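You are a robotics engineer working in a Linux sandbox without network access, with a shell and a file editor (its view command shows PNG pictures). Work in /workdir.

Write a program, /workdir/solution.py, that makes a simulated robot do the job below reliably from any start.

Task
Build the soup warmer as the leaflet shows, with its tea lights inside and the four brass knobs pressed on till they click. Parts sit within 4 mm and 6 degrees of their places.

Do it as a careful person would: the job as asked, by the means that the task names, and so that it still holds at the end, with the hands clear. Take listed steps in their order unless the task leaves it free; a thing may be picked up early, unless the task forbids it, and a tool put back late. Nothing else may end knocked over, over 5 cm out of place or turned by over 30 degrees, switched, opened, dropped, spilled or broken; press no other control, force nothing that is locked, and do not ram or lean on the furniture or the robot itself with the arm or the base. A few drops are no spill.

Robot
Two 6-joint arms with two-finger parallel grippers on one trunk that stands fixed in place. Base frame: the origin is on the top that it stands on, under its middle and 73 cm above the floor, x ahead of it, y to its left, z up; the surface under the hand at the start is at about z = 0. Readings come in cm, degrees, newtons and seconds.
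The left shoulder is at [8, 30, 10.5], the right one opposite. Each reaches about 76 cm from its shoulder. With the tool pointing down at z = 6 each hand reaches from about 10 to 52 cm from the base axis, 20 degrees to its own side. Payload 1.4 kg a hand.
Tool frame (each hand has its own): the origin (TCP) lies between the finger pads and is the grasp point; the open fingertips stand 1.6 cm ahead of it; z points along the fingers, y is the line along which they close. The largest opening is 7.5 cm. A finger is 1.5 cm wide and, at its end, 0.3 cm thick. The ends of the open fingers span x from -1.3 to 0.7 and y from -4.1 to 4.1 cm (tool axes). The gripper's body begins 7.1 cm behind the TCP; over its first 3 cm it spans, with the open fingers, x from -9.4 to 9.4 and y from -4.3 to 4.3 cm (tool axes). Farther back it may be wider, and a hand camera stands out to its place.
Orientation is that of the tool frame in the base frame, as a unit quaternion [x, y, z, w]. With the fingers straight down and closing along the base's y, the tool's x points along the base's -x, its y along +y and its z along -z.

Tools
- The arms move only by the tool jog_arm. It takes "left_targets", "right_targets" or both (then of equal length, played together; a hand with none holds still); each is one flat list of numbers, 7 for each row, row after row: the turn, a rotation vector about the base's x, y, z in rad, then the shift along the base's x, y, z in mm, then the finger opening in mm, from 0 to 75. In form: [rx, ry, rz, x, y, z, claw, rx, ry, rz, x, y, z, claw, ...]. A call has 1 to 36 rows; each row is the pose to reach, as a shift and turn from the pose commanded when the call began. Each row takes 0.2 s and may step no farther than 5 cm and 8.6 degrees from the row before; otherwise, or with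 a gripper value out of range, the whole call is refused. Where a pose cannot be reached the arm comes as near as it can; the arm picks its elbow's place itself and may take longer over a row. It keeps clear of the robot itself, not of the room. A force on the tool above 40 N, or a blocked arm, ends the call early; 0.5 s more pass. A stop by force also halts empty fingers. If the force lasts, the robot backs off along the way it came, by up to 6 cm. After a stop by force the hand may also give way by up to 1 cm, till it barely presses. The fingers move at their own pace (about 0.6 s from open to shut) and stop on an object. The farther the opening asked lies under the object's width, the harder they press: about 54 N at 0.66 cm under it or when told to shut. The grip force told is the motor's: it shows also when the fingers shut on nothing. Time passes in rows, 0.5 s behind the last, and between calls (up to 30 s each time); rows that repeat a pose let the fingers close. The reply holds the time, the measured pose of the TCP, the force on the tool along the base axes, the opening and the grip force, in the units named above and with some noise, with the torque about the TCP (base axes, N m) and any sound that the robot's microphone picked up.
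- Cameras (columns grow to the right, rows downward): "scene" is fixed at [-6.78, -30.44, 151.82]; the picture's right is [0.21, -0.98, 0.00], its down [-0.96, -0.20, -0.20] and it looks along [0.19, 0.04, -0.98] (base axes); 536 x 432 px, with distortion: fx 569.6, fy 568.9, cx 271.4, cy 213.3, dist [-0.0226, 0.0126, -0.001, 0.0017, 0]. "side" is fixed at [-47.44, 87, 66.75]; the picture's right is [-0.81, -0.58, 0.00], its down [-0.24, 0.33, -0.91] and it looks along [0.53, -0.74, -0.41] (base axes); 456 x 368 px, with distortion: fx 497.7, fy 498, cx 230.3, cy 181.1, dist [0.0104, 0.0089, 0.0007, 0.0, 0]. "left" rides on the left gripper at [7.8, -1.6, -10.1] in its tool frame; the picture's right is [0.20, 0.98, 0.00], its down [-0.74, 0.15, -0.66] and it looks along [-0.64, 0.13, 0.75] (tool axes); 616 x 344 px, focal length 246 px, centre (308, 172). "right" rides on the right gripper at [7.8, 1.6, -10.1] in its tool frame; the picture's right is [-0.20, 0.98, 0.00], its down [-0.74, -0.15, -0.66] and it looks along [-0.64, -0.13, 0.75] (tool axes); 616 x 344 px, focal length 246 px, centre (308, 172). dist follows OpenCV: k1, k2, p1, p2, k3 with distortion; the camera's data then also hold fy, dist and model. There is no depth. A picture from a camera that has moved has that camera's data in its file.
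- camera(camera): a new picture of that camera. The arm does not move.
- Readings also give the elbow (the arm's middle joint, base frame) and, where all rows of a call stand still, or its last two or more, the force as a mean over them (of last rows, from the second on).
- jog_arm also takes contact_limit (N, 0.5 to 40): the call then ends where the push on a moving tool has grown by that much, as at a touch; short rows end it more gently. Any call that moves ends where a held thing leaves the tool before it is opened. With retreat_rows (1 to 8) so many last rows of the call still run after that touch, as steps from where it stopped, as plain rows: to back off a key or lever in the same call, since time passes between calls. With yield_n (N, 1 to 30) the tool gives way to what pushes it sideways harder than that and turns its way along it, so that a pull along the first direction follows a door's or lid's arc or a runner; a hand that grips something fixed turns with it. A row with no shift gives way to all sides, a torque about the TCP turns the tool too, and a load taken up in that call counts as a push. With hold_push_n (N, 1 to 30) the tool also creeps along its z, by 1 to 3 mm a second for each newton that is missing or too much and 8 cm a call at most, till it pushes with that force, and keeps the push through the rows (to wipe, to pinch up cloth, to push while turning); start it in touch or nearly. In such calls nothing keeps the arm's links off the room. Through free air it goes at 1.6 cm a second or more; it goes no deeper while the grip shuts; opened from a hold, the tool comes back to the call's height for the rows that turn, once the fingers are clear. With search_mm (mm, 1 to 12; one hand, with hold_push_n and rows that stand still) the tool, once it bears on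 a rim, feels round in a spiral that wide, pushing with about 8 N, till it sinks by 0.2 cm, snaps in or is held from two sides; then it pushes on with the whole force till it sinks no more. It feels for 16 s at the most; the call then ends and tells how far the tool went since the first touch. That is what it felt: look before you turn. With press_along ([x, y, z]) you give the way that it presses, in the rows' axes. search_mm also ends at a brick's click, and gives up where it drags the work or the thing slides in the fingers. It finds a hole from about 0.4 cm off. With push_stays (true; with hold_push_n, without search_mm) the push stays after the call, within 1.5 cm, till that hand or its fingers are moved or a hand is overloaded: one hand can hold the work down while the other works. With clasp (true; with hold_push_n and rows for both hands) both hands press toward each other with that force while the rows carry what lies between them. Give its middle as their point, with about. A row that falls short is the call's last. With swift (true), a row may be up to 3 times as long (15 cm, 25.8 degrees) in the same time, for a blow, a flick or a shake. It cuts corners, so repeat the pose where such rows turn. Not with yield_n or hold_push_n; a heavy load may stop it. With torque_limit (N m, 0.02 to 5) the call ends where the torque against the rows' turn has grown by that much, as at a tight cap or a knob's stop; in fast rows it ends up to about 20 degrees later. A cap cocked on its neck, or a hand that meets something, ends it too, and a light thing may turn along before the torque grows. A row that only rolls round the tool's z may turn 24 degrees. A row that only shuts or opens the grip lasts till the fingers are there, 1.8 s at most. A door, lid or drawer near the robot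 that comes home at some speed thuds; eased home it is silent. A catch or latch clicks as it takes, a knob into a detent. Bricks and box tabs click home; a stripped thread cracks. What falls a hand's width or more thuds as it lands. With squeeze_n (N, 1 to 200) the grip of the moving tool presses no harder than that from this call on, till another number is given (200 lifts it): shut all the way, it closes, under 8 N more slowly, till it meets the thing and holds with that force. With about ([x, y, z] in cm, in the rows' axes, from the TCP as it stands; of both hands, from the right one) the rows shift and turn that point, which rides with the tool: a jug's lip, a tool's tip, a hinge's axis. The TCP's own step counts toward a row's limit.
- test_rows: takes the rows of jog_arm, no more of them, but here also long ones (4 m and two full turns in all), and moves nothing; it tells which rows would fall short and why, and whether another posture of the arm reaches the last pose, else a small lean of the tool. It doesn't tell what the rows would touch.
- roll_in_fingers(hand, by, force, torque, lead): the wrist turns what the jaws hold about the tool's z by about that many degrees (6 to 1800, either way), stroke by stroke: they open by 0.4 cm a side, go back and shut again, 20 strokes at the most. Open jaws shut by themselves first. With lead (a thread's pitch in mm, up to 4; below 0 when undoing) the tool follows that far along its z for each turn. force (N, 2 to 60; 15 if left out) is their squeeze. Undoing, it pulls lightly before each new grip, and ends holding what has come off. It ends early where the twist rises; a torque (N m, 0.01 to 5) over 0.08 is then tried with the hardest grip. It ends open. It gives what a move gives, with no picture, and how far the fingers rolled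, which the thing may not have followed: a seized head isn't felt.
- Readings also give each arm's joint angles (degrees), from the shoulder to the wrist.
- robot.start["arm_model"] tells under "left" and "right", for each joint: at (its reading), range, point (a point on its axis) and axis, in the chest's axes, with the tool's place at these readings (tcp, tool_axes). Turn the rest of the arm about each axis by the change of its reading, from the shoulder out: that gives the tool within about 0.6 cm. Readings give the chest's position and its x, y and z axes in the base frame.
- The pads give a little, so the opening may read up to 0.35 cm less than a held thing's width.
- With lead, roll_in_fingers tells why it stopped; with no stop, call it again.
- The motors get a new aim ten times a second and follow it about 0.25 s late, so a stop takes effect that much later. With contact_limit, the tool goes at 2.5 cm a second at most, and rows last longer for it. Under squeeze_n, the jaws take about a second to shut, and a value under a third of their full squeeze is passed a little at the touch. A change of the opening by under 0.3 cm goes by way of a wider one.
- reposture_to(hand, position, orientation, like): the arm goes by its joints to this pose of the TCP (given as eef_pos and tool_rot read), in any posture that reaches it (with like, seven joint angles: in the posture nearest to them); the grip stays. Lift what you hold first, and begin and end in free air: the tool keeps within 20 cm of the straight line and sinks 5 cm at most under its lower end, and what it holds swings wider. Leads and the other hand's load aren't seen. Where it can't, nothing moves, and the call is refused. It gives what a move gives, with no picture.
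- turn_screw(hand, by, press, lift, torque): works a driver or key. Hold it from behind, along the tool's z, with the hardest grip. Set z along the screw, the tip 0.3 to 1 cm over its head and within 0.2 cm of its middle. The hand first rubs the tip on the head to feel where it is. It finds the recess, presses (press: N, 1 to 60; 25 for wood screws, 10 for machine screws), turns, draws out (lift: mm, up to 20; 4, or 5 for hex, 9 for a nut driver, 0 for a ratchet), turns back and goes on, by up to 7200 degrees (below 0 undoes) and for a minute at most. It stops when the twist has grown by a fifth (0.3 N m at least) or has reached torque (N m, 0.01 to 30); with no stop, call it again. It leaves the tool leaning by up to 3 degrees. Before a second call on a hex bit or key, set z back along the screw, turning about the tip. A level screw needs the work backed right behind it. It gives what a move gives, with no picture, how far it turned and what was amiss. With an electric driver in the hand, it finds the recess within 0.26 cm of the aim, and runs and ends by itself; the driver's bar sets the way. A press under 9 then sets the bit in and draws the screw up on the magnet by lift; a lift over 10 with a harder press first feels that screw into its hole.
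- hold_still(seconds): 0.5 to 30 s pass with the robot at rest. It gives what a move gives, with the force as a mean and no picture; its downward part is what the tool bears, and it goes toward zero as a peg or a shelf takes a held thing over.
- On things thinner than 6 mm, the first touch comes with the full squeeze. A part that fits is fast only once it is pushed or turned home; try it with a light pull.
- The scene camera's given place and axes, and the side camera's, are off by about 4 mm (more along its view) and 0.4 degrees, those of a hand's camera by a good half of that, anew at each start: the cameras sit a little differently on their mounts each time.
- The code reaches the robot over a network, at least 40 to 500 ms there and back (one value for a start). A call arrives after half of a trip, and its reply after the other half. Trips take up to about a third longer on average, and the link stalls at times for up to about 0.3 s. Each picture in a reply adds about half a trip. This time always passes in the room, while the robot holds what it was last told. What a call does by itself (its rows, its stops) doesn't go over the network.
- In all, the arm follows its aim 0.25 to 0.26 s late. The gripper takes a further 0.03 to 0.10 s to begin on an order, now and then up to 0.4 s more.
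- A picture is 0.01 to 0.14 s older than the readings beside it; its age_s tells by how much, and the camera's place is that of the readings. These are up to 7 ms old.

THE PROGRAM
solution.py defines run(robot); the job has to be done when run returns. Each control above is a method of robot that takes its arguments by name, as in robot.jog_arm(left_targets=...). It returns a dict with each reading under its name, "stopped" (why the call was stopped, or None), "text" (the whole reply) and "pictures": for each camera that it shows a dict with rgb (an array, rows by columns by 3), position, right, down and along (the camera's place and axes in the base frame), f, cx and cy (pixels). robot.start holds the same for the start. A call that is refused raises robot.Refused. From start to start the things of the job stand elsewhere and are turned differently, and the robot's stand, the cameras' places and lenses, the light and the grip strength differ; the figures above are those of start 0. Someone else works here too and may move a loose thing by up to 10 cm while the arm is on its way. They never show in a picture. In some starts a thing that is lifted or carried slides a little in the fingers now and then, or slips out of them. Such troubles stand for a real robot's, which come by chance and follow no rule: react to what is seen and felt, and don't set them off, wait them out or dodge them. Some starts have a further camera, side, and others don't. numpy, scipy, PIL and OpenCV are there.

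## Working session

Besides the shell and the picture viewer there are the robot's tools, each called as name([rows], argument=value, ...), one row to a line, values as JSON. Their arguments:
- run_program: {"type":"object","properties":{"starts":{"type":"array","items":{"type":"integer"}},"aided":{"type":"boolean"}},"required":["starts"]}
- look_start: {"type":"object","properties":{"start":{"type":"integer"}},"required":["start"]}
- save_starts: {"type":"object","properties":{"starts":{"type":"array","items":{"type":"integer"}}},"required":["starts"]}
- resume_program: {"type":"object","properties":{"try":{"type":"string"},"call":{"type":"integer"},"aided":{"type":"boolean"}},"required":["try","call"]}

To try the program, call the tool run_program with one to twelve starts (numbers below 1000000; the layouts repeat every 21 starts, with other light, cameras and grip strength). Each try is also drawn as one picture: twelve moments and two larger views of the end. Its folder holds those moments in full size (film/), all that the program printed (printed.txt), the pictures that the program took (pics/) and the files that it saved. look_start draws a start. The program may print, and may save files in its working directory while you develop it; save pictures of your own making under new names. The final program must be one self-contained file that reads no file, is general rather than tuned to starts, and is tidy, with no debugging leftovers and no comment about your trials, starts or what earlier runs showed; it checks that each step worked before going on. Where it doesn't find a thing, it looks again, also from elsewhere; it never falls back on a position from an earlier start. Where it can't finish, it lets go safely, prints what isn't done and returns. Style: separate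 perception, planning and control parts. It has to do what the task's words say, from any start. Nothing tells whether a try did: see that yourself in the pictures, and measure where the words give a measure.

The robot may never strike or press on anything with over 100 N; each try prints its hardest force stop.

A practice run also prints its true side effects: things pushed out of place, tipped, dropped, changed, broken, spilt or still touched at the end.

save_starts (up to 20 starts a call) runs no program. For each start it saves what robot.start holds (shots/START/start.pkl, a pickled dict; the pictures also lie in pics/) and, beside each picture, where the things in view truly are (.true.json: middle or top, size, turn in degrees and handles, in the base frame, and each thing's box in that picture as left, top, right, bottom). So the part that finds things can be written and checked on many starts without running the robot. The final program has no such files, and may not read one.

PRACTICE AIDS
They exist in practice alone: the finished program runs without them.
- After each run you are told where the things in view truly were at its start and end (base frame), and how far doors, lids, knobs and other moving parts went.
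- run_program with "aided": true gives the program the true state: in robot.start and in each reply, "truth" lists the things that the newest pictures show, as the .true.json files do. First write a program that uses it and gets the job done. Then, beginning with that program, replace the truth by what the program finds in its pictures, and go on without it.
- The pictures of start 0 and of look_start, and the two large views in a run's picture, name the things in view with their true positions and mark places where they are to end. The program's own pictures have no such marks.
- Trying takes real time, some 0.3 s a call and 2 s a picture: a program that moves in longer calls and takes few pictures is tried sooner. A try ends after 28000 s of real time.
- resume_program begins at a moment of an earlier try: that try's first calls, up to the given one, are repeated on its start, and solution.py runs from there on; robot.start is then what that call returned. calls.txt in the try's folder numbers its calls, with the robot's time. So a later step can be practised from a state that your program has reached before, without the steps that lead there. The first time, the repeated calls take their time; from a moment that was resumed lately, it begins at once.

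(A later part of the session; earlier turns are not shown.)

```bash
cd /workdir && cat src/60_planning.py
```

```text
# =====================================================================================
# PLANNING: clearance, paths, viewpoints and grasps
# =====================================================================================

Move = namedtuple("Move", "cost hand thing kind grip pick place index")   # its kind says how the thing is held
Miss = namedtuple("Miss", "aim place sight gate")   # where a part was aimed and stuck, and the line of sight, in its seat's frame

HOVER = 3.5
FOLDED, RESTING = np.radians([0, -35, 115, 80, 90, 0]), np.radians([0, -20, 100, 85, 90, 0])
SWIVEL = np.eye(6)[0] * DEG


def ball_gaps(centres, radii, others, other_radii):
    distances = np.linalg.norm(centres[:, :, None] - others[..., None, :, :], axis=-1)
    return (distances - radii[:, None] - other_radii).min((1, 2))


def rise(tools):
    """The way up that lies in the plane of the fingers."""
    closing = tools[..., :3, 1]
    return unit(UP - closing * closing[..., 2:])


def raised(tools, height):
    tools = np.array(tools)
    tools[..., :3, 3] += rise(tools) * height
    return tools


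def lifted(frames, tool_grips):
    """Tool poses along the way by which a part is lifted from frames."""
    return [raised(frames @ tool_grips, height) for height in (0, HOVER / 2, HOVER + 0.5)]


def poised(limb, kind, seats, tool_grips, height):
    """Tool poses that hold a part at a height over seats; it leans toward the arm if the wrist is short of bend."""
    feet, up = np.reshape(seats, (-1, 4, 4)) @ pose(UP * (height + kind.shape.low[2])), pose(-UP * kind.shape.low[2])
    leans = np.tile(np.eye(4), (len(feet), 1, 1))
    if kind.lean and height > 0:
        shortfall = np.nan_to_num(limb.solve(feet @ up @ tool_grips)[:, 3], nan=math.pi) - limb.chain.limits[3, 1] + 6 * DEG
        sides = np.sign(((feet[:, :3, 3] - limb.chain.foot) * feet[:, :3, 1]).sum(1))
        leans[:, :3, :3] = axis_turns(0, sides * np.clip(shortfall, 0, kind.lean * height))
    return feet @ leans @ up @ tool_grips


def next_aim(misses):
    """The offset from a seat at which a part most likely goes in, after these misses.

    A part that seemed higher than the gate on which it stood was misjudged along the line of sight.
    """
    grid, biases = np.mgrid[-15:16, -15:16].reshape(2, -1).T * 0.04, []
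    belief, way = np.ones(len(grid)), unit(misses[0].sight[:2])
    for aim, place, sight, gate in misses:
        aimed, stuck = (np.exp(-(((grid - tried) / gate.capture) ** 2).sum(1)) for tried in (aim, place[:2]))
        belief *= 1 - np.maximum(0.6 * aimed, 0.8 * stuck)
        excess = place[2] - gate.height
        biases.append(sight[:2] * sight[2] / (sight[2] ** 2 + 0.15) * np.clip(excess, -0.3, 0.3) * (abs(excess) < 0.45))
    errors = (grid - np.mean(biases, 0)) @ np.transpose([way / 0.2, np.array([-way[1], way[0]]) / 0.13])
    return grid[(belief / (4 + (errors ** 2).sum(1)) ** 2).argmax()]


class Planner:
    """Plans for one arm at a time, while the other one rests."""

    FAR = 3.0
    PACE = np.array([35, 35, 25, 20, 20, 12])

    def __init__(self, limbs, world):
        self.limbs, self.world = limbs, world
        self.random = np.random.default_rng(0)
        self.barred = {hand: [] for hand in HANDS}
        self.trails = {hand: [] for hand in HANDS}
        self.rests = {hand: FOLDED for hand in HANDS}
        self.daring = 0   # by how much the hand may brush past things
        self.leeway = 0   # by how much more it may close in on the robot, whose own check then has the last word

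    def swung(self, hand, posture, swivel):
        """The posture swung inward by that many degrees, or as far as there is room."""
        postures = posture + np.outer(np.linspace(0, swivel, 16), SWIVEL)
        rooms = self.clearance(hand, postures, hand_balls(hand, 7.5))
        return postures[max(0, np.cumprod(rooms > min(2, rooms[0] - 0.2)).sum() - 1)]

    def self_clearance(self, hand, joints, centres, radii):
        """How far postures are from those in which the robot would meet itself."""
        count, other = len(radii) - len(LINK_RADII), self.limbs[other_hand(hand)]
        least = ball_gaps(centres[:, :count], radii[:count], centres[:, count:count + 6], radii[count:count + 6]) - 0.5
        least = np.minimum(least, np.linalg.norm(centres[:, count + 5, :2], axis=1) - 15.5)
        close = np.linalg.norm(centres[:, 0] - other.chain.foot, axis=1) < 45
        if close.any():
            resting, sizes = body_balls(other, self.rests[other.hand][None], hand_balls(other.hand, 7.5)[-38::3])
            least[close] = np.minimum(least[close], ball_gaps(centres[close, ::-2], radii[::-2], resting[0], sizes) - 2.5)
        return least

    def bar_distances(self, hand, joints):
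        """How far postures are from each of those in which the arm has refused to go or has got stuck."""
        return np.linalg.norm((joints[:, None] - np.reshape(self.barred[hand], (-1, 6))) * self.PACE, axis=2)

    def clearance(self, hand, joints, balls, without=None):
        """The least distance of the arm from anything else, for each posture."""
        limb = self.limbs[hand]
        centres, radii = body_balls(limb, joints, balls)
        gaps = centres[..., 2] - radii
        low, high = centres.min((0, 1)), centres.max((0, 1))
        solids = [(shape, limb.stand @ frame, 0.5 - self.leeway) for shape, frame in self.world.body]
        for shape, frame, margin in solids + [(*solid, 0) for solid in self.world.obstacles(without)]:
            middle = frame[:3, 3]
            if norm(np.clip(middle, low, high) - middle) > shape.radius + 2 * self.FAR:
                continue
            local = carry(inverse(frame), centres)
            near = np.maximum(shape.low - local, local - shape.high).max(2) - radii < self.FAR
            if shape is ARM_FOOT:
                near[:, len(balls):] = False
            sizes = np.broadcast_to(radii, near.shape)[near]
            gaps[near] = np.minimum(gaps[near], shape.distance(local[near]) - sizes - margin)
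        return np.minimum(np.c_[gaps, self.self_clearance(hand, joints, centres, radii) + self.leeway].min(1), self.FAR)

    def rate(self, hand, stages, balls, wanted=0.1, without=None):
        """A cost for each of some ways, given as a stack of tool poses for each stage; endless if one cannot be gone."""
        limb, costs = self.limbs[hand], np.zeros(len(stages[0]))
        for tools in stages:
            joints = limb.solve(tools)
            margin = limb.chain.margin(joints)
            costs[margin < (3 - 3 * self.daring) * DEG] = np.inf
            able = np.isfinite(costs)
            if not able.any():
                break
            joints, margin = joints[able], margin[able]
            room = np.c_[self.clearance(hand, joints, balls, without), 0.5 * self.bar_distances(hand, joints) - 2.5].min(1)
            strain = 0.5 * (joints[:, 4] - 90 * DEG) ** 2 + 0.1 * joints[:, 5] ** 2 + 2 * np.exp(-margin / (6 * DEG))
            strain += np.exp((40 * DEG - joints[:, 2]) / (7 * DEG))
            strain += 2 * np.exp((wanted - np.maximum(room, -1)) / 0.4)
            costs[able] += np.where(room < wanted / 2 - self.daring, np.inf, strain) / len(stages)
        return costs

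    def waypoints(self, hand, start, goal):
        """Postures by way of which the arm might go from start to goal; these two come first."""
        limb, nodes = self.limbs[hand], list(self.trails[hand])
        for end in (start, goal):
            tool = limb.tool(end)
            inward = unit((limb.chain.foot - tool[:3, 3]) * (1, 1, 0))
            for up, back in ((3, 0), (6, 0), (11, 0), (2, 2), (4, 4), (8, 5), (13, 10), (8, -5)):
                nodes.append(limb.solve(shifted(tool, UP * up + inward * back))[0])
            for bend in ((-35, 115, 80), (-10, 95, 65), (10, 80, 55), (0, 70, 50)):
                nodes += [np.r_[end[0], np.radians(bend), 90 * DEG, roll] for roll in (0, end[5])]
        low, high = np.sort([start[0], goal[0]]) + (-0.3, 0.3)
        nodes += list(self.random.uniform(np.r_[low, np.radians([-35, 55, 30, 65, -90])],
                                          np.r_[high, np.radians([25, 120, 85, 115, 90])], (40, 6)))
        return np.vstack([start, goal, np.array(nodes)[limb.chain.margin(nodes) > 2 * DEG]])

    def path(self, hand, start, goal, balls):
        """Postures that lead from start to goal in straight runs of the joints, or None."""
        for room in (1.8, 0.8):
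            route = self.thread(hand, self.waypoints(hand, start, goal), balls, room)
            if route is not None:
                self.trails[hand] = route
                return route[1:]
        return None

    def thread(self, hand, nodes, balls, room):
        """The shortest way from the first node to the second that has this much room, or less only near its ends."""
        rooms = self.clearance(hand, nodes, balls)
        nodes = np.vstack([nodes[:2], nodes[2:][rooms[2:] > min(room - 0.3, *rooms[:2])]])
        lengths = np.linalg.norm((nodes[:, None] - nodes[None]) * self.PACE, axis=2)
        costs, checked = lengths + 4, set()
        berths = np.minimum(8, 0.9 * self.bar_distances(hand, nodes[:2]).min(0))

        def is_free(a, b):
            postures = np.linspace(nodes[a], nodes[b], 2 + int(lengths[a, b] / 1.2))
            runs = [np.linalg.norm((postures - nodes[end]) * self.PACE, axis=1) for end in (0, 1)]
            needed = np.minimum(room, np.minimum(rooms[0] + 0.12 * runs[0], rooms[1] + 0.12 * runs[1]) - 0.1)
            unbarred = (self.bar_distances(hand, postures) >= berths).all()
            return unbarred and (self.clearance(hand, postures, balls) >= needed).all()

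        while len(checked) < 400:
            before = dijkstra(costs, indices=0, return_predecessors=True)[1]
            if before[1] < 0:
                break
            route = [1]
            while route[0]:
                route.insert(0, before[route[0]])
            for a, b in zip(route, route[1:]):
                fresh = (a, b) not in checked
                checked.add((a, b))
                if fresh and not is_free(a, b):
                    costs[a, b] = costs[b, a] = np.inf
                    break
            else:
                return nodes[route]
        return None

    def viewpoints(self, hand, target, ranges, marks, without=None):
        """Postures whose camera looks at target past the open fingers: their costs, joints and camera places.

        The first of the ranges is the best. The cost grows with the share of the marks (points) that are hidden.
        """
        limb = self.limbs[hand]
        choices = np.array(list(itertools.product(np.arange(0, 360, 20), range(-45, 46, 15), ranges)))
        tools = np.array([pose(target, tool_rotation(heading * DEG, pitch * DEG)) @ pose((0.12 * (5 - way), 0, -way))
                          for heading, pitch, way in choices])
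        costs = self.rate(hand, [tools], hand_balls(hand, 7.5), wanted=1.3)
        costs += 1.4 * abs(np.log(choices[:, 2] / ranges[0])) + ((choices[:, 1] - 3) / 40) ** 2
        able = np.isfinite(costs)
        costs, tools = costs[able], tools[able]
        eyes = (tools @ limb.mount)[:, :3, 3]
        hidden = np.zeros((len(eyes), len(marks)), bool)
        for shape, frame in self.world.hiders(without):
            if norm(frame[:3, 3] - target) < shape.radius + 15:
                for i, mark in enumerate(carry(inverse(frame), marks)):
                    hidden[:, i] |= shape.hides(mark, carry(inverse(frame), eyes))
        return costs + (8 * hidden.mean(1) if len(marks) else 0), limb.solve(tools), eyes

    def placings(self, hand, frames, tool_grips, opening, stages, without=None):
        """For each grip the least cost of holding a part at one of the frames, and the frame that gives it.

        Stages makes the tool poses on the way there from stacks of frames and grips.
        """
        pairs = np.tile(frames, (len(tool_grips), 1, 1)), np.repeat(tool_grips, len(frames), 0)
        tools = pairs[0] @ pairs[1]
        costs = 2 * (1 + tools[:, 2, 2]) + 4 * tools[:, 2, 1] ** 2
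        costs[(abs(tools[:, 2, 1]) > 0.55) | (tools[:, 2, 2] > -0.4)] = np.inf
        able = np.isfinite(costs)
        if able.any():
            costs[able] += self.rate(hand, stages(pairs[0][able], pairs[1][able]), hand_balls(hand, opening), without=without)
        costs = costs.reshape(len(tool_grips), -1)
        return costs.min(1), frames[costs.argmin(1)]

    def picks(self, hand, thing, kind):
        return self.placings(hand, thing.frame @ kind.spins, kind.grips, kind.opening, lifted, thing)

    def seatings(self, hand, kind, seats, tool_grips):
        def stages(*pairs):
            heights = kind.drop, (kind.drop + kind.entry) / 2, kind.hover
            return [poised(self.limbs[hand], kind, *pairs, height) for height in heights]

        costs, places = self.placings(hand, seats, tool_grips, kind.width + 0.8, stages)
        return costs + 25 * (1 + tool_grips[:, 2, 2]) ** 2, places

    def direct_moves(self, things, indices):
        """The ways in which one hand can take one of the things straight to one of these seats, best first."""
        kind, moves = things[0].kind, []
        leverage = 0.3 * np.linalg.norm(kind.grips[:, :2, 3], axis=1) + 2 * (kind.grips[:, 2] @ (0.2, 0, 1, 1))
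        for hand in HANDS:
            picks = {thing: self.picks(hand, thing, kind) for thing in things}
            if not any(np.isfinite(costs).any() for costs, _ in picks.values()):
                continue
            for index in indices:
                costs, places = self.seatings(hand, kind, self.world.seat(kind, index) @ kind.spins, kind.grips)
                for thing, (pick_costs, frames) in picks.items():
                    total = pick_costs + costs + leverage
                    total += 1.5 / max(np.isfinite(total).sum(), 1)
                    best = total.argmin()
                    if np.isfinite(total[best]):
                        moves.append(Move(total[best], hand, thing, kind, kind.grips[best], frames[best], places[best], index))
        return sorted(moves, key=lambda move: move.cost)

    def free_spots(self, thing):
        """Level places with room all round to set the thing down, the handiest first."""
        spots = np.array([(x, y, 0) for x in range(12, 42, 3) for y in range(-57, 58, 3)], float)
        spots[:, 2] = self.world.ground(spots)
        radius = norm(thing.kind.shape.high[:2])
        spots = spots[self.world.on_table(spots, 10) & (spots[:, 2] < PLATE_TOP)]
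        level = (self.world.ground(spots[:, None] + circle(8) * (radius + 1)) == spots[:, 2:]).all(1)
        room = np.min([shape.distance(carry(inverse(frame), spots + UP * 1.5))
                       for shape, frame in self.world.hiders(thing)], axis=0) - radius
        reach = np.array([np.linalg.norm(spots - limb.chain.foot, axis=1) for limb in self.limbs.values()])
        costs = abs(reach - 27).min(0) / 8 + abs(spots[:, 1] - self.world.base[1, 3] / 2) / 12 - np.minimum(room, 8)
        chosen = []
        for i in np.argsort(costs):
            if level[i] and room[i] > 1.5 and all(norm(spots[i] - other) > 5 for other in chosen):
                chosen.append(spots[i])
        return chosen

    def settings(self, hand, thing, spot, lean, tool_grips, opening):
        """The costs and poses for letting go of a round thing just over a spot, its axis leaning that much."""
        attitude = pose(rotation=turn([0, lean, 0]))
        attitude[2, 3] = 0.15 - thing.kind.shape.bottom(attitude)
        return self.placings(hand, pose(spot) @ thing.kind.spins @ attitude, tool_grips, opening, lifted, thing)

    def set_downs(self, thing, leans):
        """Moves that put a round thing on a free spot, one spot after another. A cup in a tight place is held by its rim."""
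        kind = CUPS_BY_RIM if thing.kind is CUPS and self.daring > 0.5 else thing.kind
        if tilt_of(thing.frame) > 50 * DEG:
            kind = replace(thing.kind, grips=TURNING_GRIPS)
        picks = {hand: self.picks(hand, thing, kind) for hand in HANDS}
        for spot in self.free_spots(thing)[:30]:
            moves = []
            for (hand, (pick_costs, frames)), lean in itertools.product(picks.items(), leans):
                usable = np.isfinite(pick_costs)
                if usable.any():
                    tool_grips = kind.grips[usable]
                    costs, places = self.settings(hand, thing, spot, lean * DEG, tool_grips, kind.opening)
                    total = costs + pick_costs[usable] + abs(wrap(lean, 90)) / 10
                    best = total.argmin()
                    moves.append(Move(total[best], hand, thing, kind, tool_grips[best], frames[usable][best], places[best], None))
            yield from sorted((move for move in moves if np.isfinite(move.cost)), key=lambda move: move.cost)[:1]

    def refuge(self, move, grip):
        """Where to set down a part whose move is given up: upright on a free spot if it is round, else where it lay."""
        for spot in self.free_spots(move.thing)[:10] if move.thing.kind.round else ():
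            costs, places = self.settings(move.hand, move.thing, spot, 0, grip[None], move.kind.opening)
            if np.isfinite(costs[0]):
                return places[0]
        return move.pick

    def landing(self, move, place, grip):
        """The tool pose that sets a part down at a place; one that has slipped is righted as far as the arm can."""
        planned, kind = place @ move.grip, move.kind
        tools = np.array([nudged(planned, share * gap(planned, place @ grip)) for share in (1, 0.5, 0)])
        for tool in tools:
            tool[2, 3] += kind.shape.bottom(place) - kind.shape.bottom(tool @ inverse(grip))
        costs = self.rate(move.hand, [tools, raised(tools, HOVER)], hand_balls(move.hand, kind.opening), without=move.thing)
        return next(iter(tools[np.isfinite(costs)]), tools[-1])

    def detour(self, thing, indices, may_lay=True):
        """A move that stands the thing where it can go on to a seat, or else lays it on its side on the way there."""
        turning = tilt_of(thing.frame) > 50 * DEG
        moves = []
        for move in itertools.islice(self.set_downs(thing, (0, -10, 10) if turning else (0,)), 8):
            for onward in self.direct_moves([Thing(thing.kind, pointed(move.place, UP))], indices)[:1]:
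                moves.append(move._replace(cost=move.cost + onward.cost))
            if moves and moves[-1].cost < move.cost + 3:
                break
        if moves:
            return min(moves, key=lambda move: move.cost)
        for move in self.set_downs(thing, (90, -90, 100, -100)) if turning and may_lay else ():
            onward = self.detour(Thing(thing.kind, pointed(move.place, unit(move.place[:3, 2] * (1, 1, 0)))), indices, False)
            if onward:
                return move._replace(cost=move.cost + onward.cost)
        return None

    def best_move(self, things, indices):
        moves = self.direct_moves(things, indices)
        if not things[0].kind.round:
            pairs = [(a.cost + b.cost, a) for a, b in itertools.combinations(moves, 2)
                     if a.thing is not b.thing and a.index != b.index]
            return min(pairs, key=lambda pair: pair[0])[1] if pairs else next(iter(moves), None)
        for thing in things if not moves or moves[0].cost > 3 else ():
            detour = self.detour(thing, indices)
            if detour:
                return detour if not moves or detour.cost < moves[0].cost - 0.3 else moves[0]
        return next(iter(moves), None)

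    def next_move(self, things, indices):
        """The best move toward filling one of these seats, if need be one that brushes past things; or None."""
        for self.daring, self.leeway in ((0, 0), (0.3, 0), (0.7, 0), (0.7, 1.5)):
            move = self.best_move(things, indices)
            if move:
                return move
        return None
```

```bash
cd /workdir && sed -n 1,235p src/80_job.py
```

```text
# =====================================================================================
# THE JOB: moving the arms in turn
# =====================================================================================

class Crew:
    """The two arms, of which one works while the other rests, and the views from their cameras."""

    def __init__(self, robot):
        chest = np.array(robot.start["chest position"])
        self.limbs = {hand: Limb(hand, Chain(robot.start["arm_model"][hand], chest)) for hand in HANDS}
        self.arms = {hand: Arm(robot, limb) for hand, limb in self.limbs.items()}
        self.world = World([limb.chain.foot for limb in self.limbs.values()])
        self.robot, self.planner, self.active = robot, Planner(self.limbs, self.world), None

    def hands_by_distance(self, place):
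        return sorted(HANDS, key=lambda hand: norm(self.limbs[hand].chain.foot - place))

    def rest(self):
        if self.active:
            self.travel(self.active, self.planner.rests[self.active.hand], hand_balls(self.active.hand, self.active.opening))
        self.active = None

    def take_up(self, hand):
        """Gives the hand's arm, with the other one put to rest."""
        if self.active is not self.arms[hand]:
            self.rest()
        self.active = self.arms[hand]
        return self.active

    def route(self, arm, goal, balls, onward):
        """A free way to a posture, from which the robot says that it can go on to the onward postures."""
        for _ in range(4 if np.isfinite([goal, *onward]).all() else 0):
            route = self.planner.path(arm.hand, arm.joints, goal, balls)
            refused = goal if route is None else arm.first_refused([*route, *onward])
            if refused is None:
                return route
            self.planner.barred[arm.hand].append(refused)
            if min(norm((refused - posture) * Planner.PACE) for posture in (goal, *onward)) < 5:
                break
        raise NoWay(f"the {arm.hand} arm cannot get to a place")

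    def travel(self, arm, goal, balls, onward=()):
        for posture in self.route(arm, goal, balls, onward):
            arm.sweep(posture)
        if not norm(arm.tool[:3, 3] - arm.limb.tool(goal)[:3, 3]) < 2.5:
            self.planner.barred[arm.hand].append(goal)
            raise Trouble(f"the {arm.hand} arm did not get to a place")

    def mask_arms(self, view, border, own_hand=None):
        for hand, arm in self.arms.items():
            balls = hand_balls(hand, arm.width)
            centres, radii = body_balls(arm.limb, arm.joints[None], balls)
            shown = slice(len(balls), len(balls) + 6) if hand == own_hand else slice(None)
            view.cover_balls(centres[0, shown], radii[shown] + border)
        return view

    def look(self, arm):
        picture = self.robot.camera(camera=arm.hand)["pictures"][arm.hand]
        view = hand_view(picture, arm.hand, arm.width)
        view.frame = arm.limb.tool(arm.limb.chain.posture(view.frame @ inverse(MOUNTS[arm.hand]))) @ arm.limb.mount
        return self.mask_arms(view, 0.5, arm.hand)

    def overview(self):
        return self.mask_arms(View(self.robot.camera(camera="scene")["pictures"]["scene"]), 1.5)

    def tour(self, hand, target, ranges, marks, count, without=None):
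        """Takes the hand's camera to that many different viewpoints in turn, and yields the views."""
        costs, postures, eyes = self.planner.viewpoints(hand, target, ranges, marks, without)
        costs += self.planner.random.uniform(0, 0.3, len(costs))
        for _ in range(count + 4 if len(costs) else 0):
            arm = self.take_up(hand)
            arm.opening = 7.5
            best = np.argmin(costs + np.linalg.norm((postures - arm.joints) * Planner.PACE, axis=1) / 60)
            costs = costs + 4 * np.exp(-(np.linalg.norm(unit(eyes - target) - unit(eyes[best] - target), axis=1) / 0.5) ** 2)
            try:
                self.travel(arm, postures[best], hand_balls(hand, 7.5))
            except NoWay:
                continue
            yield self.look(arm)
            count -= 1
            if not count:
                return

    def close_views(self, hand, thing, count):
        """Yields views of a part from close by."""
        kind = thing.kind
        marks = carry(thing.frame, [kind.shape.high * (x, y, 1) * (0.7 if kind.round else 1) for x, y in CORNERS])
        return self.tour(hand, thing.frame[:3, 3], (6, 9, 13) if kind.round else (13, 17, 21), marks, count, thing)


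# =====================================================================================
# THE JOB: finding out where things are
# =====================================================================================

class Scout:
    """Moves the cameras about to learn where things are."""

    def __init__(self, crew):
        self.crew, self.world, self.chart = crew, crew.world, Chart(crew.world)
        self.lookouts, self.surveyed_base = None, None

    def survey(self):
        """Folds the arms away and maps the table from above."""
        crew, world, views = self.crew, self.world, [self.crew.overview()]
        for arm in crew.arms.values():
            arm.sweep(arm.joints - (0, 15 * DEG, 0, 0, 0, 0))
        for swivel in (0, 35, -35, -75, 60):
            for hand, arm in crew.arms.items():
                arm.sweep(crew.planner.swung(hand, FOLDED, swivel))
            views.append(crew.overview())
            world.base = self.surveyed_base = find_base(views)
            if world.base is not None and find_stock(views, world):
                break
        else:
            raise Trouble("the base, the grate or the tiles were not found")
        for hand, arm in crew.arms.items():
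            crew.planner.rests[hand] = crew.planner.swung(hand, RESTING, -75)
            arm.sweep(crew.planner.rests[hand])
        for view in views + [crew.overview()]:
            self.chart.add(view, 0.5)

    def calibrate(self, hand):
        """Lets an arm learn its errors from sightings of the base."""
        world, limb, limbs, views = self.world, self.crew.limbs[hand], list(self.crew.limbs.values()), []
        for view in self.crew.tour(hand, self.surveyed_base[:3, 3] + UP * 5, (14, 18, 23), np.zeros((0, 3)), 9):
            found = catch_base(view, world)
            if found.support > 0.68:
                views.append((view, limb.solve(view.frame @ inverse(limb.mount))[0]))
                limb.note_base(views[-1][1], view.frame, found)
                world.base = calibrate(limbs, self.surveyed_base)
            if len(views) == 6:
                break
        if len(views) < 3:
            raise Trouble(f"the {hand} camera did not find the base")
        fingers = fit_fingers([view for view, _ in views], hand, self.crew.arms[hand].width)
        if fingers.support > 0.6:
            limb.note_fingers(fingers)
            world.base = calibrate(limbs, self.surveyed_base)
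        for view, joints in views[::2]:
            view.frame = limb.tool(joints) @ limb.mount
            self.chart.add(view, 0.4)
        self.chart.add(self.crew.overview(), 0.3)
        limb.calibrated = True

    def examine(self, thing, hand):
        """Fits a part's pose in two views from close by, or finds that it is not there."""
        kind, world = thing.kind, self.world
        views = list(self.crew.close_views(hand, thing, 2)) or list(self.crew.close_views(other_hand(hand), thing, 2))
        if not views:
            return self.chart.reject(thing)
        world.boards = [refit_board(board, views, world) for board in world.boards]
        found = (fit_round if kind.round else fit_level)(thing, views, world)
        if found.support > 0.5 and found.count > 60:
            level = thing.frame[2, 3]
            if kind.round:
                leaning = 8 * DEG < tilt_of(found.frame) % (90 * DEG) < 82 * DEG
                level = (found.frame if leaning else resting(kind, found.frame[:3, 3], found.frame[:3, :3], world))[2, 3]
            thing.lifts[hand] = found.frame[2, 3] - level
            thing.frame = shifted(found.frame, -UP * thing.lifts[hand])
        else:
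            if thing.examined or not self.lookouts:
                self.miss(thing.frame[:3, 3])
            self.chart.reject(thing)
        for view in views:
            self.chart.add(view, 0.6)

    def confirm(self, kind, index, seat, hand):
        """Enters a part as seated if a view shows it so, or else as lying loose."""
        crew, thing = self.crew, Thing(kind, self.world.base @ seat)
        for view in itertools.chain([crew.look(crew.take_up(hand))], crew.close_views(hand, thing, 3)):
            if shows_seated(view, self.world, kind, seat):
                self.world.seated[kind, index] = seat
                return self.chart.list_spots()
        self.enter(kind, thing.frame, hand)

    def enter(self, kind, frame, hand):
        """Enters a part where it should have come to rest, and looks whether it has."""
        self.world.loose.append(Thing(kind, frame, {hand: 0}))
        self.examine(self.world.loose[-1], hand)

    def find_base_anew(self):
        self.crew.rest()
        found = find_base([self.crew.overview()])
        if found is not None:
            self.world.base = min(found @ GRATES.spins, key=lambda frame: norm(gap(self.world.base, frame)[3:]))

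    def miss(self, place):
        self.chart.miss(place)
        self.lookouts = None

    def look_round(self):
        """Yields views of the table: from above, then from the hands where they are needed most."""
        crew = self.crew
        crew.rest()
        yield crew.overview()
        target = np.zeros(3)
        for _ in range(20):
            target = self.chart.blind_spot(target)
            tours = (crew.tour(hand, target, (20, 14, 9), target + circle(6) * 4 + UP, 1) for hand in crew.hands_by_distance(target))
            yield from itertools.islice(itertools.chain.from_iterable(tours), 1)

    def search(self, kind):
        """Looks round until something of this kind shows up; with every view, fainter signs count."""
        self.lookouts = self.lookouts or self.look_round()
        for view in self.lookouts:
            self.chart.lenience = min(self.chart.lenience + 0.015, 0.35)
            self.chart.add(view, 0.85)
            grate = find_grate([view]) if kind is GRATES else None
            if grate is not None:
                self.world.loose.append(Thing(kind, grate))
            if any(not thing.examined for thing in self.world.of_kind(kind)):
                return
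        self.lookouts = None
        self.chart.pardon(kind)
        raise Trouble(f"no {kind.name} was found")


# =====================================================================================
# THE JOB: handling the parts
# =====================================================================================

@dataclass
class Load:
    """A part in a hand, its pose in the tool's frame, and the move that it is on."""

    arm: Arm
    held: np.ndarray
    move: Move
    place: np.ndarray         # where it is first looked for if it slips out
    seat: np.ndarray = None   # in the base's frame, once the part is over it

    @property
    def kind(self):
        return self.move.kind
```

```bash
cd /workdir && sed -n 236,520p src/80_job.py; cat ed.py; cat devlayer.py
```

```text
    @property
    def balls(self):
        return np.vstack([hand_balls(self.arm.hand, self.kind.width), held_balls(self.kind.shape, self.held)])

    @property
    def gripped(self):
        return abs(self.arm.width + 0.1 - self.kind.width) < min(0.4, self.kind.width / 2)

    def frame(self, view):
        return view.frame @ inverse(self.arm.limb.mount) @ self.held


class Builder:
    """Brings the parts to their seats one by one."""

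    def __init__(self, robot):
        self.crew = Crew(robot)
        self.world, self.planner, self.scout = self.crew.world, self.crew.planner, Scout(self.crew)
        self.load, self.base_lost = None, False

    def pick(self, move):
        thing, kind, arm = move.thing, move.kind, self.crew.take_up(move.hand)
        arm.fingers(kind.opening)
        guess = shifted(move.pick, UP * thing.lifts[arm.hand])
        hover = raised(guess @ move.grip, HOVER)
        self.crew.travel(arm, arm.limb.solve(hover)[0], hand_balls(arm.hand, kind.opening), arm.limb.solve(guess @ move.grip))
        arm.settle(hover, 0.3)
        found = refit_part(thing, guess, self.crew.look(arm), self.world)
        if found.support < 0.35 and found.count > 12:
            return self.scout.examine(thing, arm.hand)
        grasp = found.frame @ move.grip
        arm.settle(raised(grasp, HOVER - 0.5), 0.15)
        arm.glide(raised(grasp, 0.2))
        arm.settle(grasp, 0.08, 3)
        if norm(arm.step_to(grasp)[:3]) > 0.55:
            self.planner.barred[arm.hand].append(arm.joints)
            arm.rise(HOVER)
            return self.scout.examine(thing, arm.hand)
        arm.fingers(0, squeeze_n=kind.squeeze)
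        slip = (inverse(arm.tool) @ grasp)[:3, 3] * (1, 0, 1)
        load = Load(arm, pose(slip) @ inverse(move.grip), move, move.pick)
        if not load.gripped:
            arm.fingers(kind.opening)
            arm.rise(HOVER)
            return self.scout.examine(thing, arm.hand)
        self.load = load
        self.scout.chart.forget(thing)
        arm.rise(HOVER + 0.5)
        self.refit_load(self.crew.look(arm))

    def refit_load(self, view):
        load = self.load
        if not load.gripped:
            raise Trouble(f"a {load.kind.name} slipped out of the fingers")
        load.held = fit_held(load.kind.shape, load.held, view, view.frame @ inverse(load.arm.limb.mount), self.world)

    def sight_load(self):
        """Refits the load in the hand and the base under it; gives the base's pose and the load's on the base."""
        load, world = self.load, self.world
        view = self.crew.look(load.arm)
        self.refit_load(view)
        part = load.frame(view)
        base = refit_base(view, world, [(KNOB, world.base @ load.seat)] * (load.kind is KNOBS) + [(load.kind.shape, part)])
        if base is None:
            self.base_lost = True
            raise Trouble("the base is not where it was")
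        place = sighted_seat(view, world, base, load.kind, load.move.index, part) if load.kind.socket else None
        if place is not None:
            load.seat = pose(place, load.seat[:3, :3])
        return base, inverse(base) @ part

    def over_seat(self, base, height, offset=(0, 0)):
        """The tool pose that holds the load at a height over its seat."""
        load = self.load
        return poised(load.arm.limb, load.kind, base @ load.seat @ pose((*offset, 0)), inverse(load.held), height)[0]

    def line_up(self, base, height, offset):
        """Steers the load by sight to a height over its seat; gives the base's pose as last seen."""
        for _ in range(3):
            aim = self.over_seat(base, height + 0.1, offset)
            self.load.arm.settle(aim, 0.1)
            base, part = self.sight_load()
            note("over", gap(shifted(self.load.seat, UP * height), part))
            if norm(gap(aim, self.over_seat(base, height + 0.1, offset))[:3]) < 0.15:
                break
        self.load.arm.settle(self.over_seat(base, height, offset), 0.06, 8)
        return base

    def lower(self, base, offset):
        """Lowers the load past its gates and into its seat; gives the miss if it sticks, else None."""
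        load = self.load
        arm, kind, last = load.arm, load.kind, load.kind.gates[-1]
        stages = [(gate, 0.7) for gate in kind.gates]
        stages += [(last, 2.2)] * (last.height > 2.2) + [(last, 9)] * (last.height - 0.55 > kind.drop)
        for gate, depth in stages:
            height, entering = max(gate.height - depth, kind.drop - 0.15), depth < 1
            if entering:
                base = self.line_up(base, gate.height + (0.3 if gate is last else 0.6), offset)
            aim = self.over_seat(base, height, offset * entering)
            arm.glide(aim, 0.3 if entering else 0.7)
            shortfall = -arm.step_to(aim)[2]
            if entering and shortfall > 0.35:
                note("wriggle", round(shortfall, 2))
                arm.wriggle(aim, 0.4 if offset.any() else 0.25)
            elif shortfall > 0.2:
                arm.glide(aim, 0.3)
            if arm.clicked and kind is KNOBS:
                break
            base, part = self.sight_load()
            part = inverse(load.seat) @ part
            note("in", gap(pose(), part), round(height, 2), round(foot_heights(kind, part).max(), 2), offset)
            highest = min(max(height, 0) + max(0.6, last.height / 4), gate.height - 0.2)
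            astray = (carry(part, UP * kind.shape.low[2])[:2] - offset / 2) / np.maximum(gate.capture, 0.55)
            if foot_heights(kind, part).max() > highest or norm(astray) > 1:
                eye = (part @ inverse(load.held) @ arm.limb.mount)[:3, 3]
                return Miss(offset, part[:3, 3], unit(part[:3, 3] - eye), gate)
        return None

    def click_on(self):
        """Presses a knob down on its pin; tells whether it clicked."""
        arm = self.load.arm
        for force in (20, 28):
            if not arm.clicked:
                arm.press(force)
        return arm.clicked

    def seat_for_load(self, seats):
        """The one of these poses on the base that the load is best put in, as it is held now."""
        load, self.planner.daring = self.load, 0.5
        costs, places = self.planner.seatings(load.arm.hand, load.kind, seats, inverse(load.held)[None])
        if not np.isfinite(costs[0]):
            raise Trouble(f"a {load.kind.name} cannot be seated as it is held")
        return places[0]

    def insert(self):
        """Tries the load in its seat, learning from each miss; tells whether it went home."""
        load, misses, offset = self.load, [], np.zeros(2)
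        arm, kind = load.arm, load.kind
        for _ in range(9):
            base = self.sight_load()[0]
            self.seat_for_load((self.world.base @ load.seat)[None])
            miss = self.lower(base, offset)
            if miss is None and (kind is not KNOBS or self.click_on()):
                return True
            arm.relax()
            arm.settle(self.over_seat(base, kind.hover, miss.place[:2] if miss else offset), 0.3)
            if miss:
                misses.append(miss)
                offset = next_aim(misses) - np.clip(miss.place[:2] - offset, -0.2, 0.2) / 2
        return False

    def seat(self, index):
        load, world = self.load, self.world
        arm, kind = load.arm, load.kind
        place = self.seat_for_load(world.seat(kind, index) @ kind.spins)
        goal, hover = (poised(arm.limb, kind, place, inverse(load.held), height)[0] for height in (0, kind.hover))
        self.crew.travel(arm, arm.limb.solve(hover)[0], load.balls, arm.limb.solve(goal))
        load.seat, arm.clicked = inverse(world.base) @ place, False
        arm.settle(hover, 0.3)
        if not self.insert():
            self.planner.barred[arm.hand].append(arm.joints)
            raise Trouble(f"a {kind.name} does not go into its seat")
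        self.let_go(kind.width + 0.8)
        self.scout.confirm(kind, index, load.seat, arm.hand)

    def let_go(self, opening):
        arm, self.load = self.load.arm, None
        arm.fingers(opening)
        arm.rise(HOVER + 0.5)

    def set_down(self, place):
        load = self.load
        arm, kind, goal = load.arm, load.kind, self.planner.landing(load.move, place, inverse(load.held))
        load.place, load.seat = place, None
        self.crew.travel(arm, arm.limb.solve(raised(goal, HOVER))[0], load.balls)
        arm.settle(raised(goal, 1), 0.15)
        arm.settle(goal, 0.1, 2)
        self.let_go(kind.opening)
        self.scout.enter(load.move.thing.kind, place, arm.hand)

    def advance(self, kind):
        """Does the next thing that brings a part of this kind nearer to one of its empty seats."""
        things, indices = self.world.of_kind(kind), self.world.empty_seats(kind)
        unknown = [thing for thing in things if not thing.examined]
        move = self.planner.next_move(things, indices) if things else None
        if move is None and unknown:
            self.scout.examine(unknown[0], self.crew.hands_by_distance(unknown[0].frame[:3, 3])[0])
        elif move is None and len(things) < len(indices):
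            self.scout.search(kind)
        elif move is None:
            self.planner.barred = {hand: [] for hand in HANDS}
            for thing in things:
                self.scout.examine(thing, self.crew.hands_by_distance(thing.frame[:3, 3])[0])
            raise Trouble(f"a {kind.name} lies where it cannot be gripped")
        elif move.hand not in move.thing.lifts:
            self.scout.examine(move.thing, move.hand)
        else:
            self.pick(move)
            if self.load and move.index is None:
                self.set_down(move.place)
            elif self.load:
                self.seat(move.index)

    def recover(self):
        """After a setback: backs off, and puts back what is held or looks what has become of it."""
        arm, load = self.crew.active, self.load
        if arm and "blocked" in str(arm.reading["stopped"]):
            self.planner.barred[arm.hand].append(arm.joints)
        if load and load.gripped:
            arm.rise(max(HOVER, load.kind.entry + 1))
            self.set_down(self.planner.refuge(load.move, inverse(load.held)))
        elif load:
            self.let_go(load.kind.width + 0.8)
            self.scout.miss(arm.tool[:3, 3])
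            if load.seat is None:
                self.scout.enter(load.move.thing.kind, load.place, arm.hand)
            elif load.kind is not KNOBS:
                self.scout.confirm(load.kind, load.move.index, load.seat, arm.hand)
        elif arm:
            arm.rise(HOVER)
        if self.base_lost:
            self.base_lost = False
            self.scout.find_base_anew()

    def next_step(self, kind):
        for hand, limb in self.crew.limbs.items():
            if not limb.calibrated:
                return self.scout.calibrate(hand)
        self.advance(kind)

    def fill(self, kind):
        """Seats all parts of a kind, or gives up after too many setbacks."""
        setbacks, upset = 0, False
        self.scout.lookouts, self.scout.chart.lenience = None, 0
        for _ in range(45 * len(kind.seats)):
            if not self.world.empty_seats(kind):
                return
            try:
                if upset:
                    self.recover()
                else:
                    self.next_step(kind)
                upset = False
            except NoWay:
                upset = self.load is not None
            except SETBACKS:
                upset, setbacks = True, setbacks + 1
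                if setbacks > 8:
                    raise
        raise Trouble(f"a {kind.name} took too many tries")

    def build(self):
        self.scout.survey()
        for kind in BUILD_ORDER:
            self.fill(kind)

    def leave_here(self):
        """Lowers the load straight down until it touches something, and lets go of it."""
        arm, kind = self.load.arm, self.load.kind
        height = kind.shape.bottom(arm.tool @ self.load.held)
        arm.slide(np.r_[-UP * height, 0, 0, 0], may_stop=True, contact_limit=15)
        self.let_go(kind.opening)

    def stand_down(self):
        """Sets down what may still be held, and takes the hands away."""
        for way_out in (self.recover, self.recover, self.leave_here):
            if self.load:
                with contextlib.suppress(*SETBACKS):
                    way_out()
        for _ in range(3):
            with contextlib.suppress(*SETBACKS):
                return self.crew.rest()
        print("An arm could not be folded away.")


def run(robot):
    builder = Builder(robot)
    try:
        builder.build()
    except SETBACKS as trouble:
        missing = [f"{len(builder.world.empty_seats(kind))} x {kind.name}" for kind in BUILD_ORDER if builder.world.empty_seats(kind)]
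        print(f"Not done, because {trouble}. Still to be fitted: {', '.join(missing)}.")
    builder.stand_down()
def sub(path,*pairs):
    p='/workdir/src/'+path if not path.endswith('layer.py') and '/' not in path else path; s=open(p).read()
    for a,b in zip(pairs[::2],pairs[1::2]):
        if isinstance(a,tuple):
            i=s.index(a[0]); j=s.index(a[1],i) if a[1] else len(s); s=s[:i]+b+s[j:]
        else:
            assert s.count(a)==1,(s.count(a),a); s=s.replace(a,b)
    open(p,'w').write(s)

# ---------------- development layer ----------------
import pickle,time,traceback,sys
np.set_printoptions(precision=2,suppress=True,linewidth=200)
_L={'calls':[],'fits':[],'notes':[],'states':[]}; _quiet=[0]; _job=[None]; _out=open('trace.txt','w',buffering=1)
_names={id(v):k for k,v in list(globals().items()) if isinstance(v,Shape)}
def _t(*a): print(f"[{len(_L['calls'])} {_L.get('time',0):.0f}s]",*a,file=_out)
def note(tag,*a):
    a=[np.r_[x[:3]*10,x[3:]/DEG].round(1) if isinstance(x,np.ndarray) and x.shape==(6,) else x for x in a]; _t('   .',tag,*a)
class _Robot:
    def __init__(s,r): s.r=r; s.start=r.start; _L['start']={k:v for k,v in r.start.items() if k!='pictures'}
    def __getattr__(s,n):
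        if n in('Refused',): return getattr(s.r,n)
        if n.startswith('__'): raise AttributeError(n)
        def f(**k):
            if len(_L['calls'])>=1500: raise RuntimeError('call cap')
            r=getattr(s.r,n)(**k); e={a:b for a,b in r.items() if a!='pictures'}; _L['calls'].append((n,k,e)); _L['time']=r.get('time_s',_L.get('time',0))
            if 'truth' in r: _L['truth']=r['truth']
            if n=='camera':
                for c,p in r['pictures'].items(): p['id']=(len(_L['calls']),c); e['picture']={a:b for a,b in p.items() if a!='rgb'}
            elif n=='test_rows':
                if 'every row' not in r['text']: _t('   ? ',r['text'][r['text'].find('(row'):][:70])
            else:
                x=[l[:200] for l in r['text'].split('\n') if not l.startswith(('head pan','stops so far','time','left_','right_','chest','left joints','right joints'))]
                o={a:b for a,b in k.items() if 'targets' not in a}
                if x or o or r['stopped']:
                    h='left' if 'left_targets' in k else 'right'; _t('   |',o,x,'STOP '+str(r['stopped']) if r['stopped'] else '',r.get(h+'_force'),r.get(h+'_grip_width'),r.get(h+'_finger_force'))
            return r
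        return f
_vi=View.__init__
def _vinit(s,p,*a,**k): _vi(s,p,*a,**k); s.id=p.get('id')
View.__init__=_vinit
_fit=fit
def _pv(v): return (v.id,v.frame,cv2.imencode('.png',v.covered)[1])
def _logfit(shape,guess,views,spread,reach,hiders,F,axes=None):
    _L['fits'].append(dict(n=len(_L['calls']),shape=_names.get(id(shape),"BASE" if isinstance(shape,Assembly) else "FINGERS"),guess=guess,spread=spread,reach=reach,hiders=[(_names[id(a)],b) for a,b in hiders],F=tuple(F),axes=axes,views=[_pv(v) for v in views]))
    g=gap(guess,F.frame); _t(f"   f{len(_L['fits'])-1}",_L['fits'][-1]['shape'],f"sup {F.support:.2f} n{F.count} d{(F.doubt or 0)*10:.1f} at",F.frame[:3,3],f"T{tilt_of(F.frame)/DEG:.0f} moved",np.r_[g[:3]*10,g[3:]/DEG].round(1))
def fit(shape,guess,views,spread,reach,hiders=(),axes=None):
    F=_fit(shape,guess,views,spread,reach,hiders,axes)
    if not _quiet[0]: _logfit(shape,guess,views,spread,reach,hiders,F,axes)
    return F
_fr=fit_round
def fit_round(thing,views,world):
    _quiet[0]+=1; F=_fr(thing,views,world); _quiet[0]-=1; _logfit(thing.kind.shape,thing.frame,views,None,None,world.hiders(thing),F); return F
def _d(x):
    if isinstance(x,Thing): return f"{x.kind.name}{x.frame[:3,3].round(1)}T{tilt_of(x.frame)/DEG:.0f}{''.join(h[0] for h in x.lifts)}"
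    if isinstance(x,Move): return f"{x.hand} {_d(x.thing)} c{x.cost:.1f} ->{x.index} {x.place[:3,3].round(1)}T{tilt_of(x.place)/DEG:.0f} pitch{angle_between((x.pick@x.grip)[:3,2],-UP)/DEG:.0f}"
    if isinstance(x,(Load,)): return x.kind.name
    if isinstance(x,Kind): return x.name
    if isinstance(x,Arm): return x.hand
    return str(x)[:40]
_TN={'candle cup':'cup','tea light':'tea light','long flower tile':'long tile','short flower tile':'short tile','warmer grate':'grate','brass corner knob':'knob','warmer base':'base'}
def _tr(kind,place):
    c=[t for t in _L.get('truth',[]) if _TN.get(t['name'])==kind]
    if not c: return ''
    t=min(c,key=lambda t:norm(np.array(t['centre'])-place)); return f"truth {t['centre']} y{t['yaw']} T{t['tilt']}"
_KN={id(v):k for k,v in list(globals().items()) if isinstance(v,Kind)}
def _ws(w): return dict(base=w.base,middle=w.middle,boards=list(w.boards),fixtures=[(_names[id(a)],b) for a,b in w.fixtures],loose=[(_KN[id(t.kind)],t.frame,dict(t.lifts),0) for t in w.loose],seated=[(_KN[id(k)],i,f) for (k,i),f in w.seated.items()])
_ca=Chart.add
def _cadd(s,view,trust): _L.setdefault('chart',[]).append((len(_L['calls']),_pv(view),trust,_ws(s.world),_L.get('truth'))); return _ca(s,view,trust)
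Chart.add=_cadd
_bi=Builder.__init__
def _binit(s,r): _bi(s,r); _job[0]=s
Builder.__init__=_binit
def _wrap(C,n):
    f=getattr(C,n)
    def g(s,*a,**k):
        j=_job[0]; w=j.world; kind=j.load and j.load.kind
        if n in('advance','travel'): _L['states'].append((len(_L['calls']),n,_ws(w),{h:l.values for h,l in j.crew.limbs.items()},dict(j.planner.rests),(a[0].hand,a[0].joints,a[1],a[2]) if n=='travel' else _KN[id(a[0])]))
        else: _t(n,*[_d(x) for x in a if not isinstance(x,(np.ndarray,View))])
        try: return f(s,*a,**k)
        except Trouble as e:
            if not hasattr(e,'told'): e.told=1; _t('  TROUBLE',e); isinstance(e,NoWay) or _L['notes'].append(f"{len(_L['calls'])} {str(e)[:60]}")
            raise
        finally:
            if n in('survey','calibrate') and w.base is not None: _t('   base',w.base[:3,3],round(yaw_of(w.base)/DEG,1),_tr('base',w.base[:3,3]),[round(r[0]/DEG) for r in j.planner.rests.values()],*map(_d,w.loose))
            if n=='calibrate':
                for l in j.crew.limbs.values(): _t('   cal',l.hand,len(l.sightings),'rms',np.sqrt(np.mean(np.r_[l.misfits(w.base),0]**2)).round(2),l.offsets/DEG,l.values[12:15],l.values[18:21])
            if n in('examine','search'): k0=getattr(a[0],'kind',a[0]); _t('   ->',_tr(k0.name,a[0].frame[:3,3]) if n=='examine' else '',*[_d(t)+''.join(f'{v:+.2f}' for v in t.lifts.values()) for t in w.loose if t.kind is k0])
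            if n=='seat': _t('   ->',_tr(kind.name,w.seat(kind,a[0])[:3,3]),'SEATED' if (kind,a[0]) in w.seated else 'NOT')
    setattr(C,n,g)
for _C in (Crew,Scout,Builder):
  for _n in ('survey','calibrate','examine','pick','seat','set_down','search','recover','miss','advance','travel','nudge','relocate','confirm','find_base_anew'):
    if _n in vars(_C): _wrap(_C,_n)
_run=run
def run(robot):
    t0=time.process_time()
    try: _run(_Robot(robot))
    except Exception: e=traceback.format_exc(); _t(e); print(e.strip().split('\n')[-1][-100:])
    finally:
        pickle.dump(_L,open('log.pkl','wb')); w=_job[0].world
        print('seated',len(w.seated),'calls',len(_L['calls']),'time',_L.get('time'),'cpu',round(time.process_time()-t0),'|',' | '.join(_L['notes'])[:240])
```

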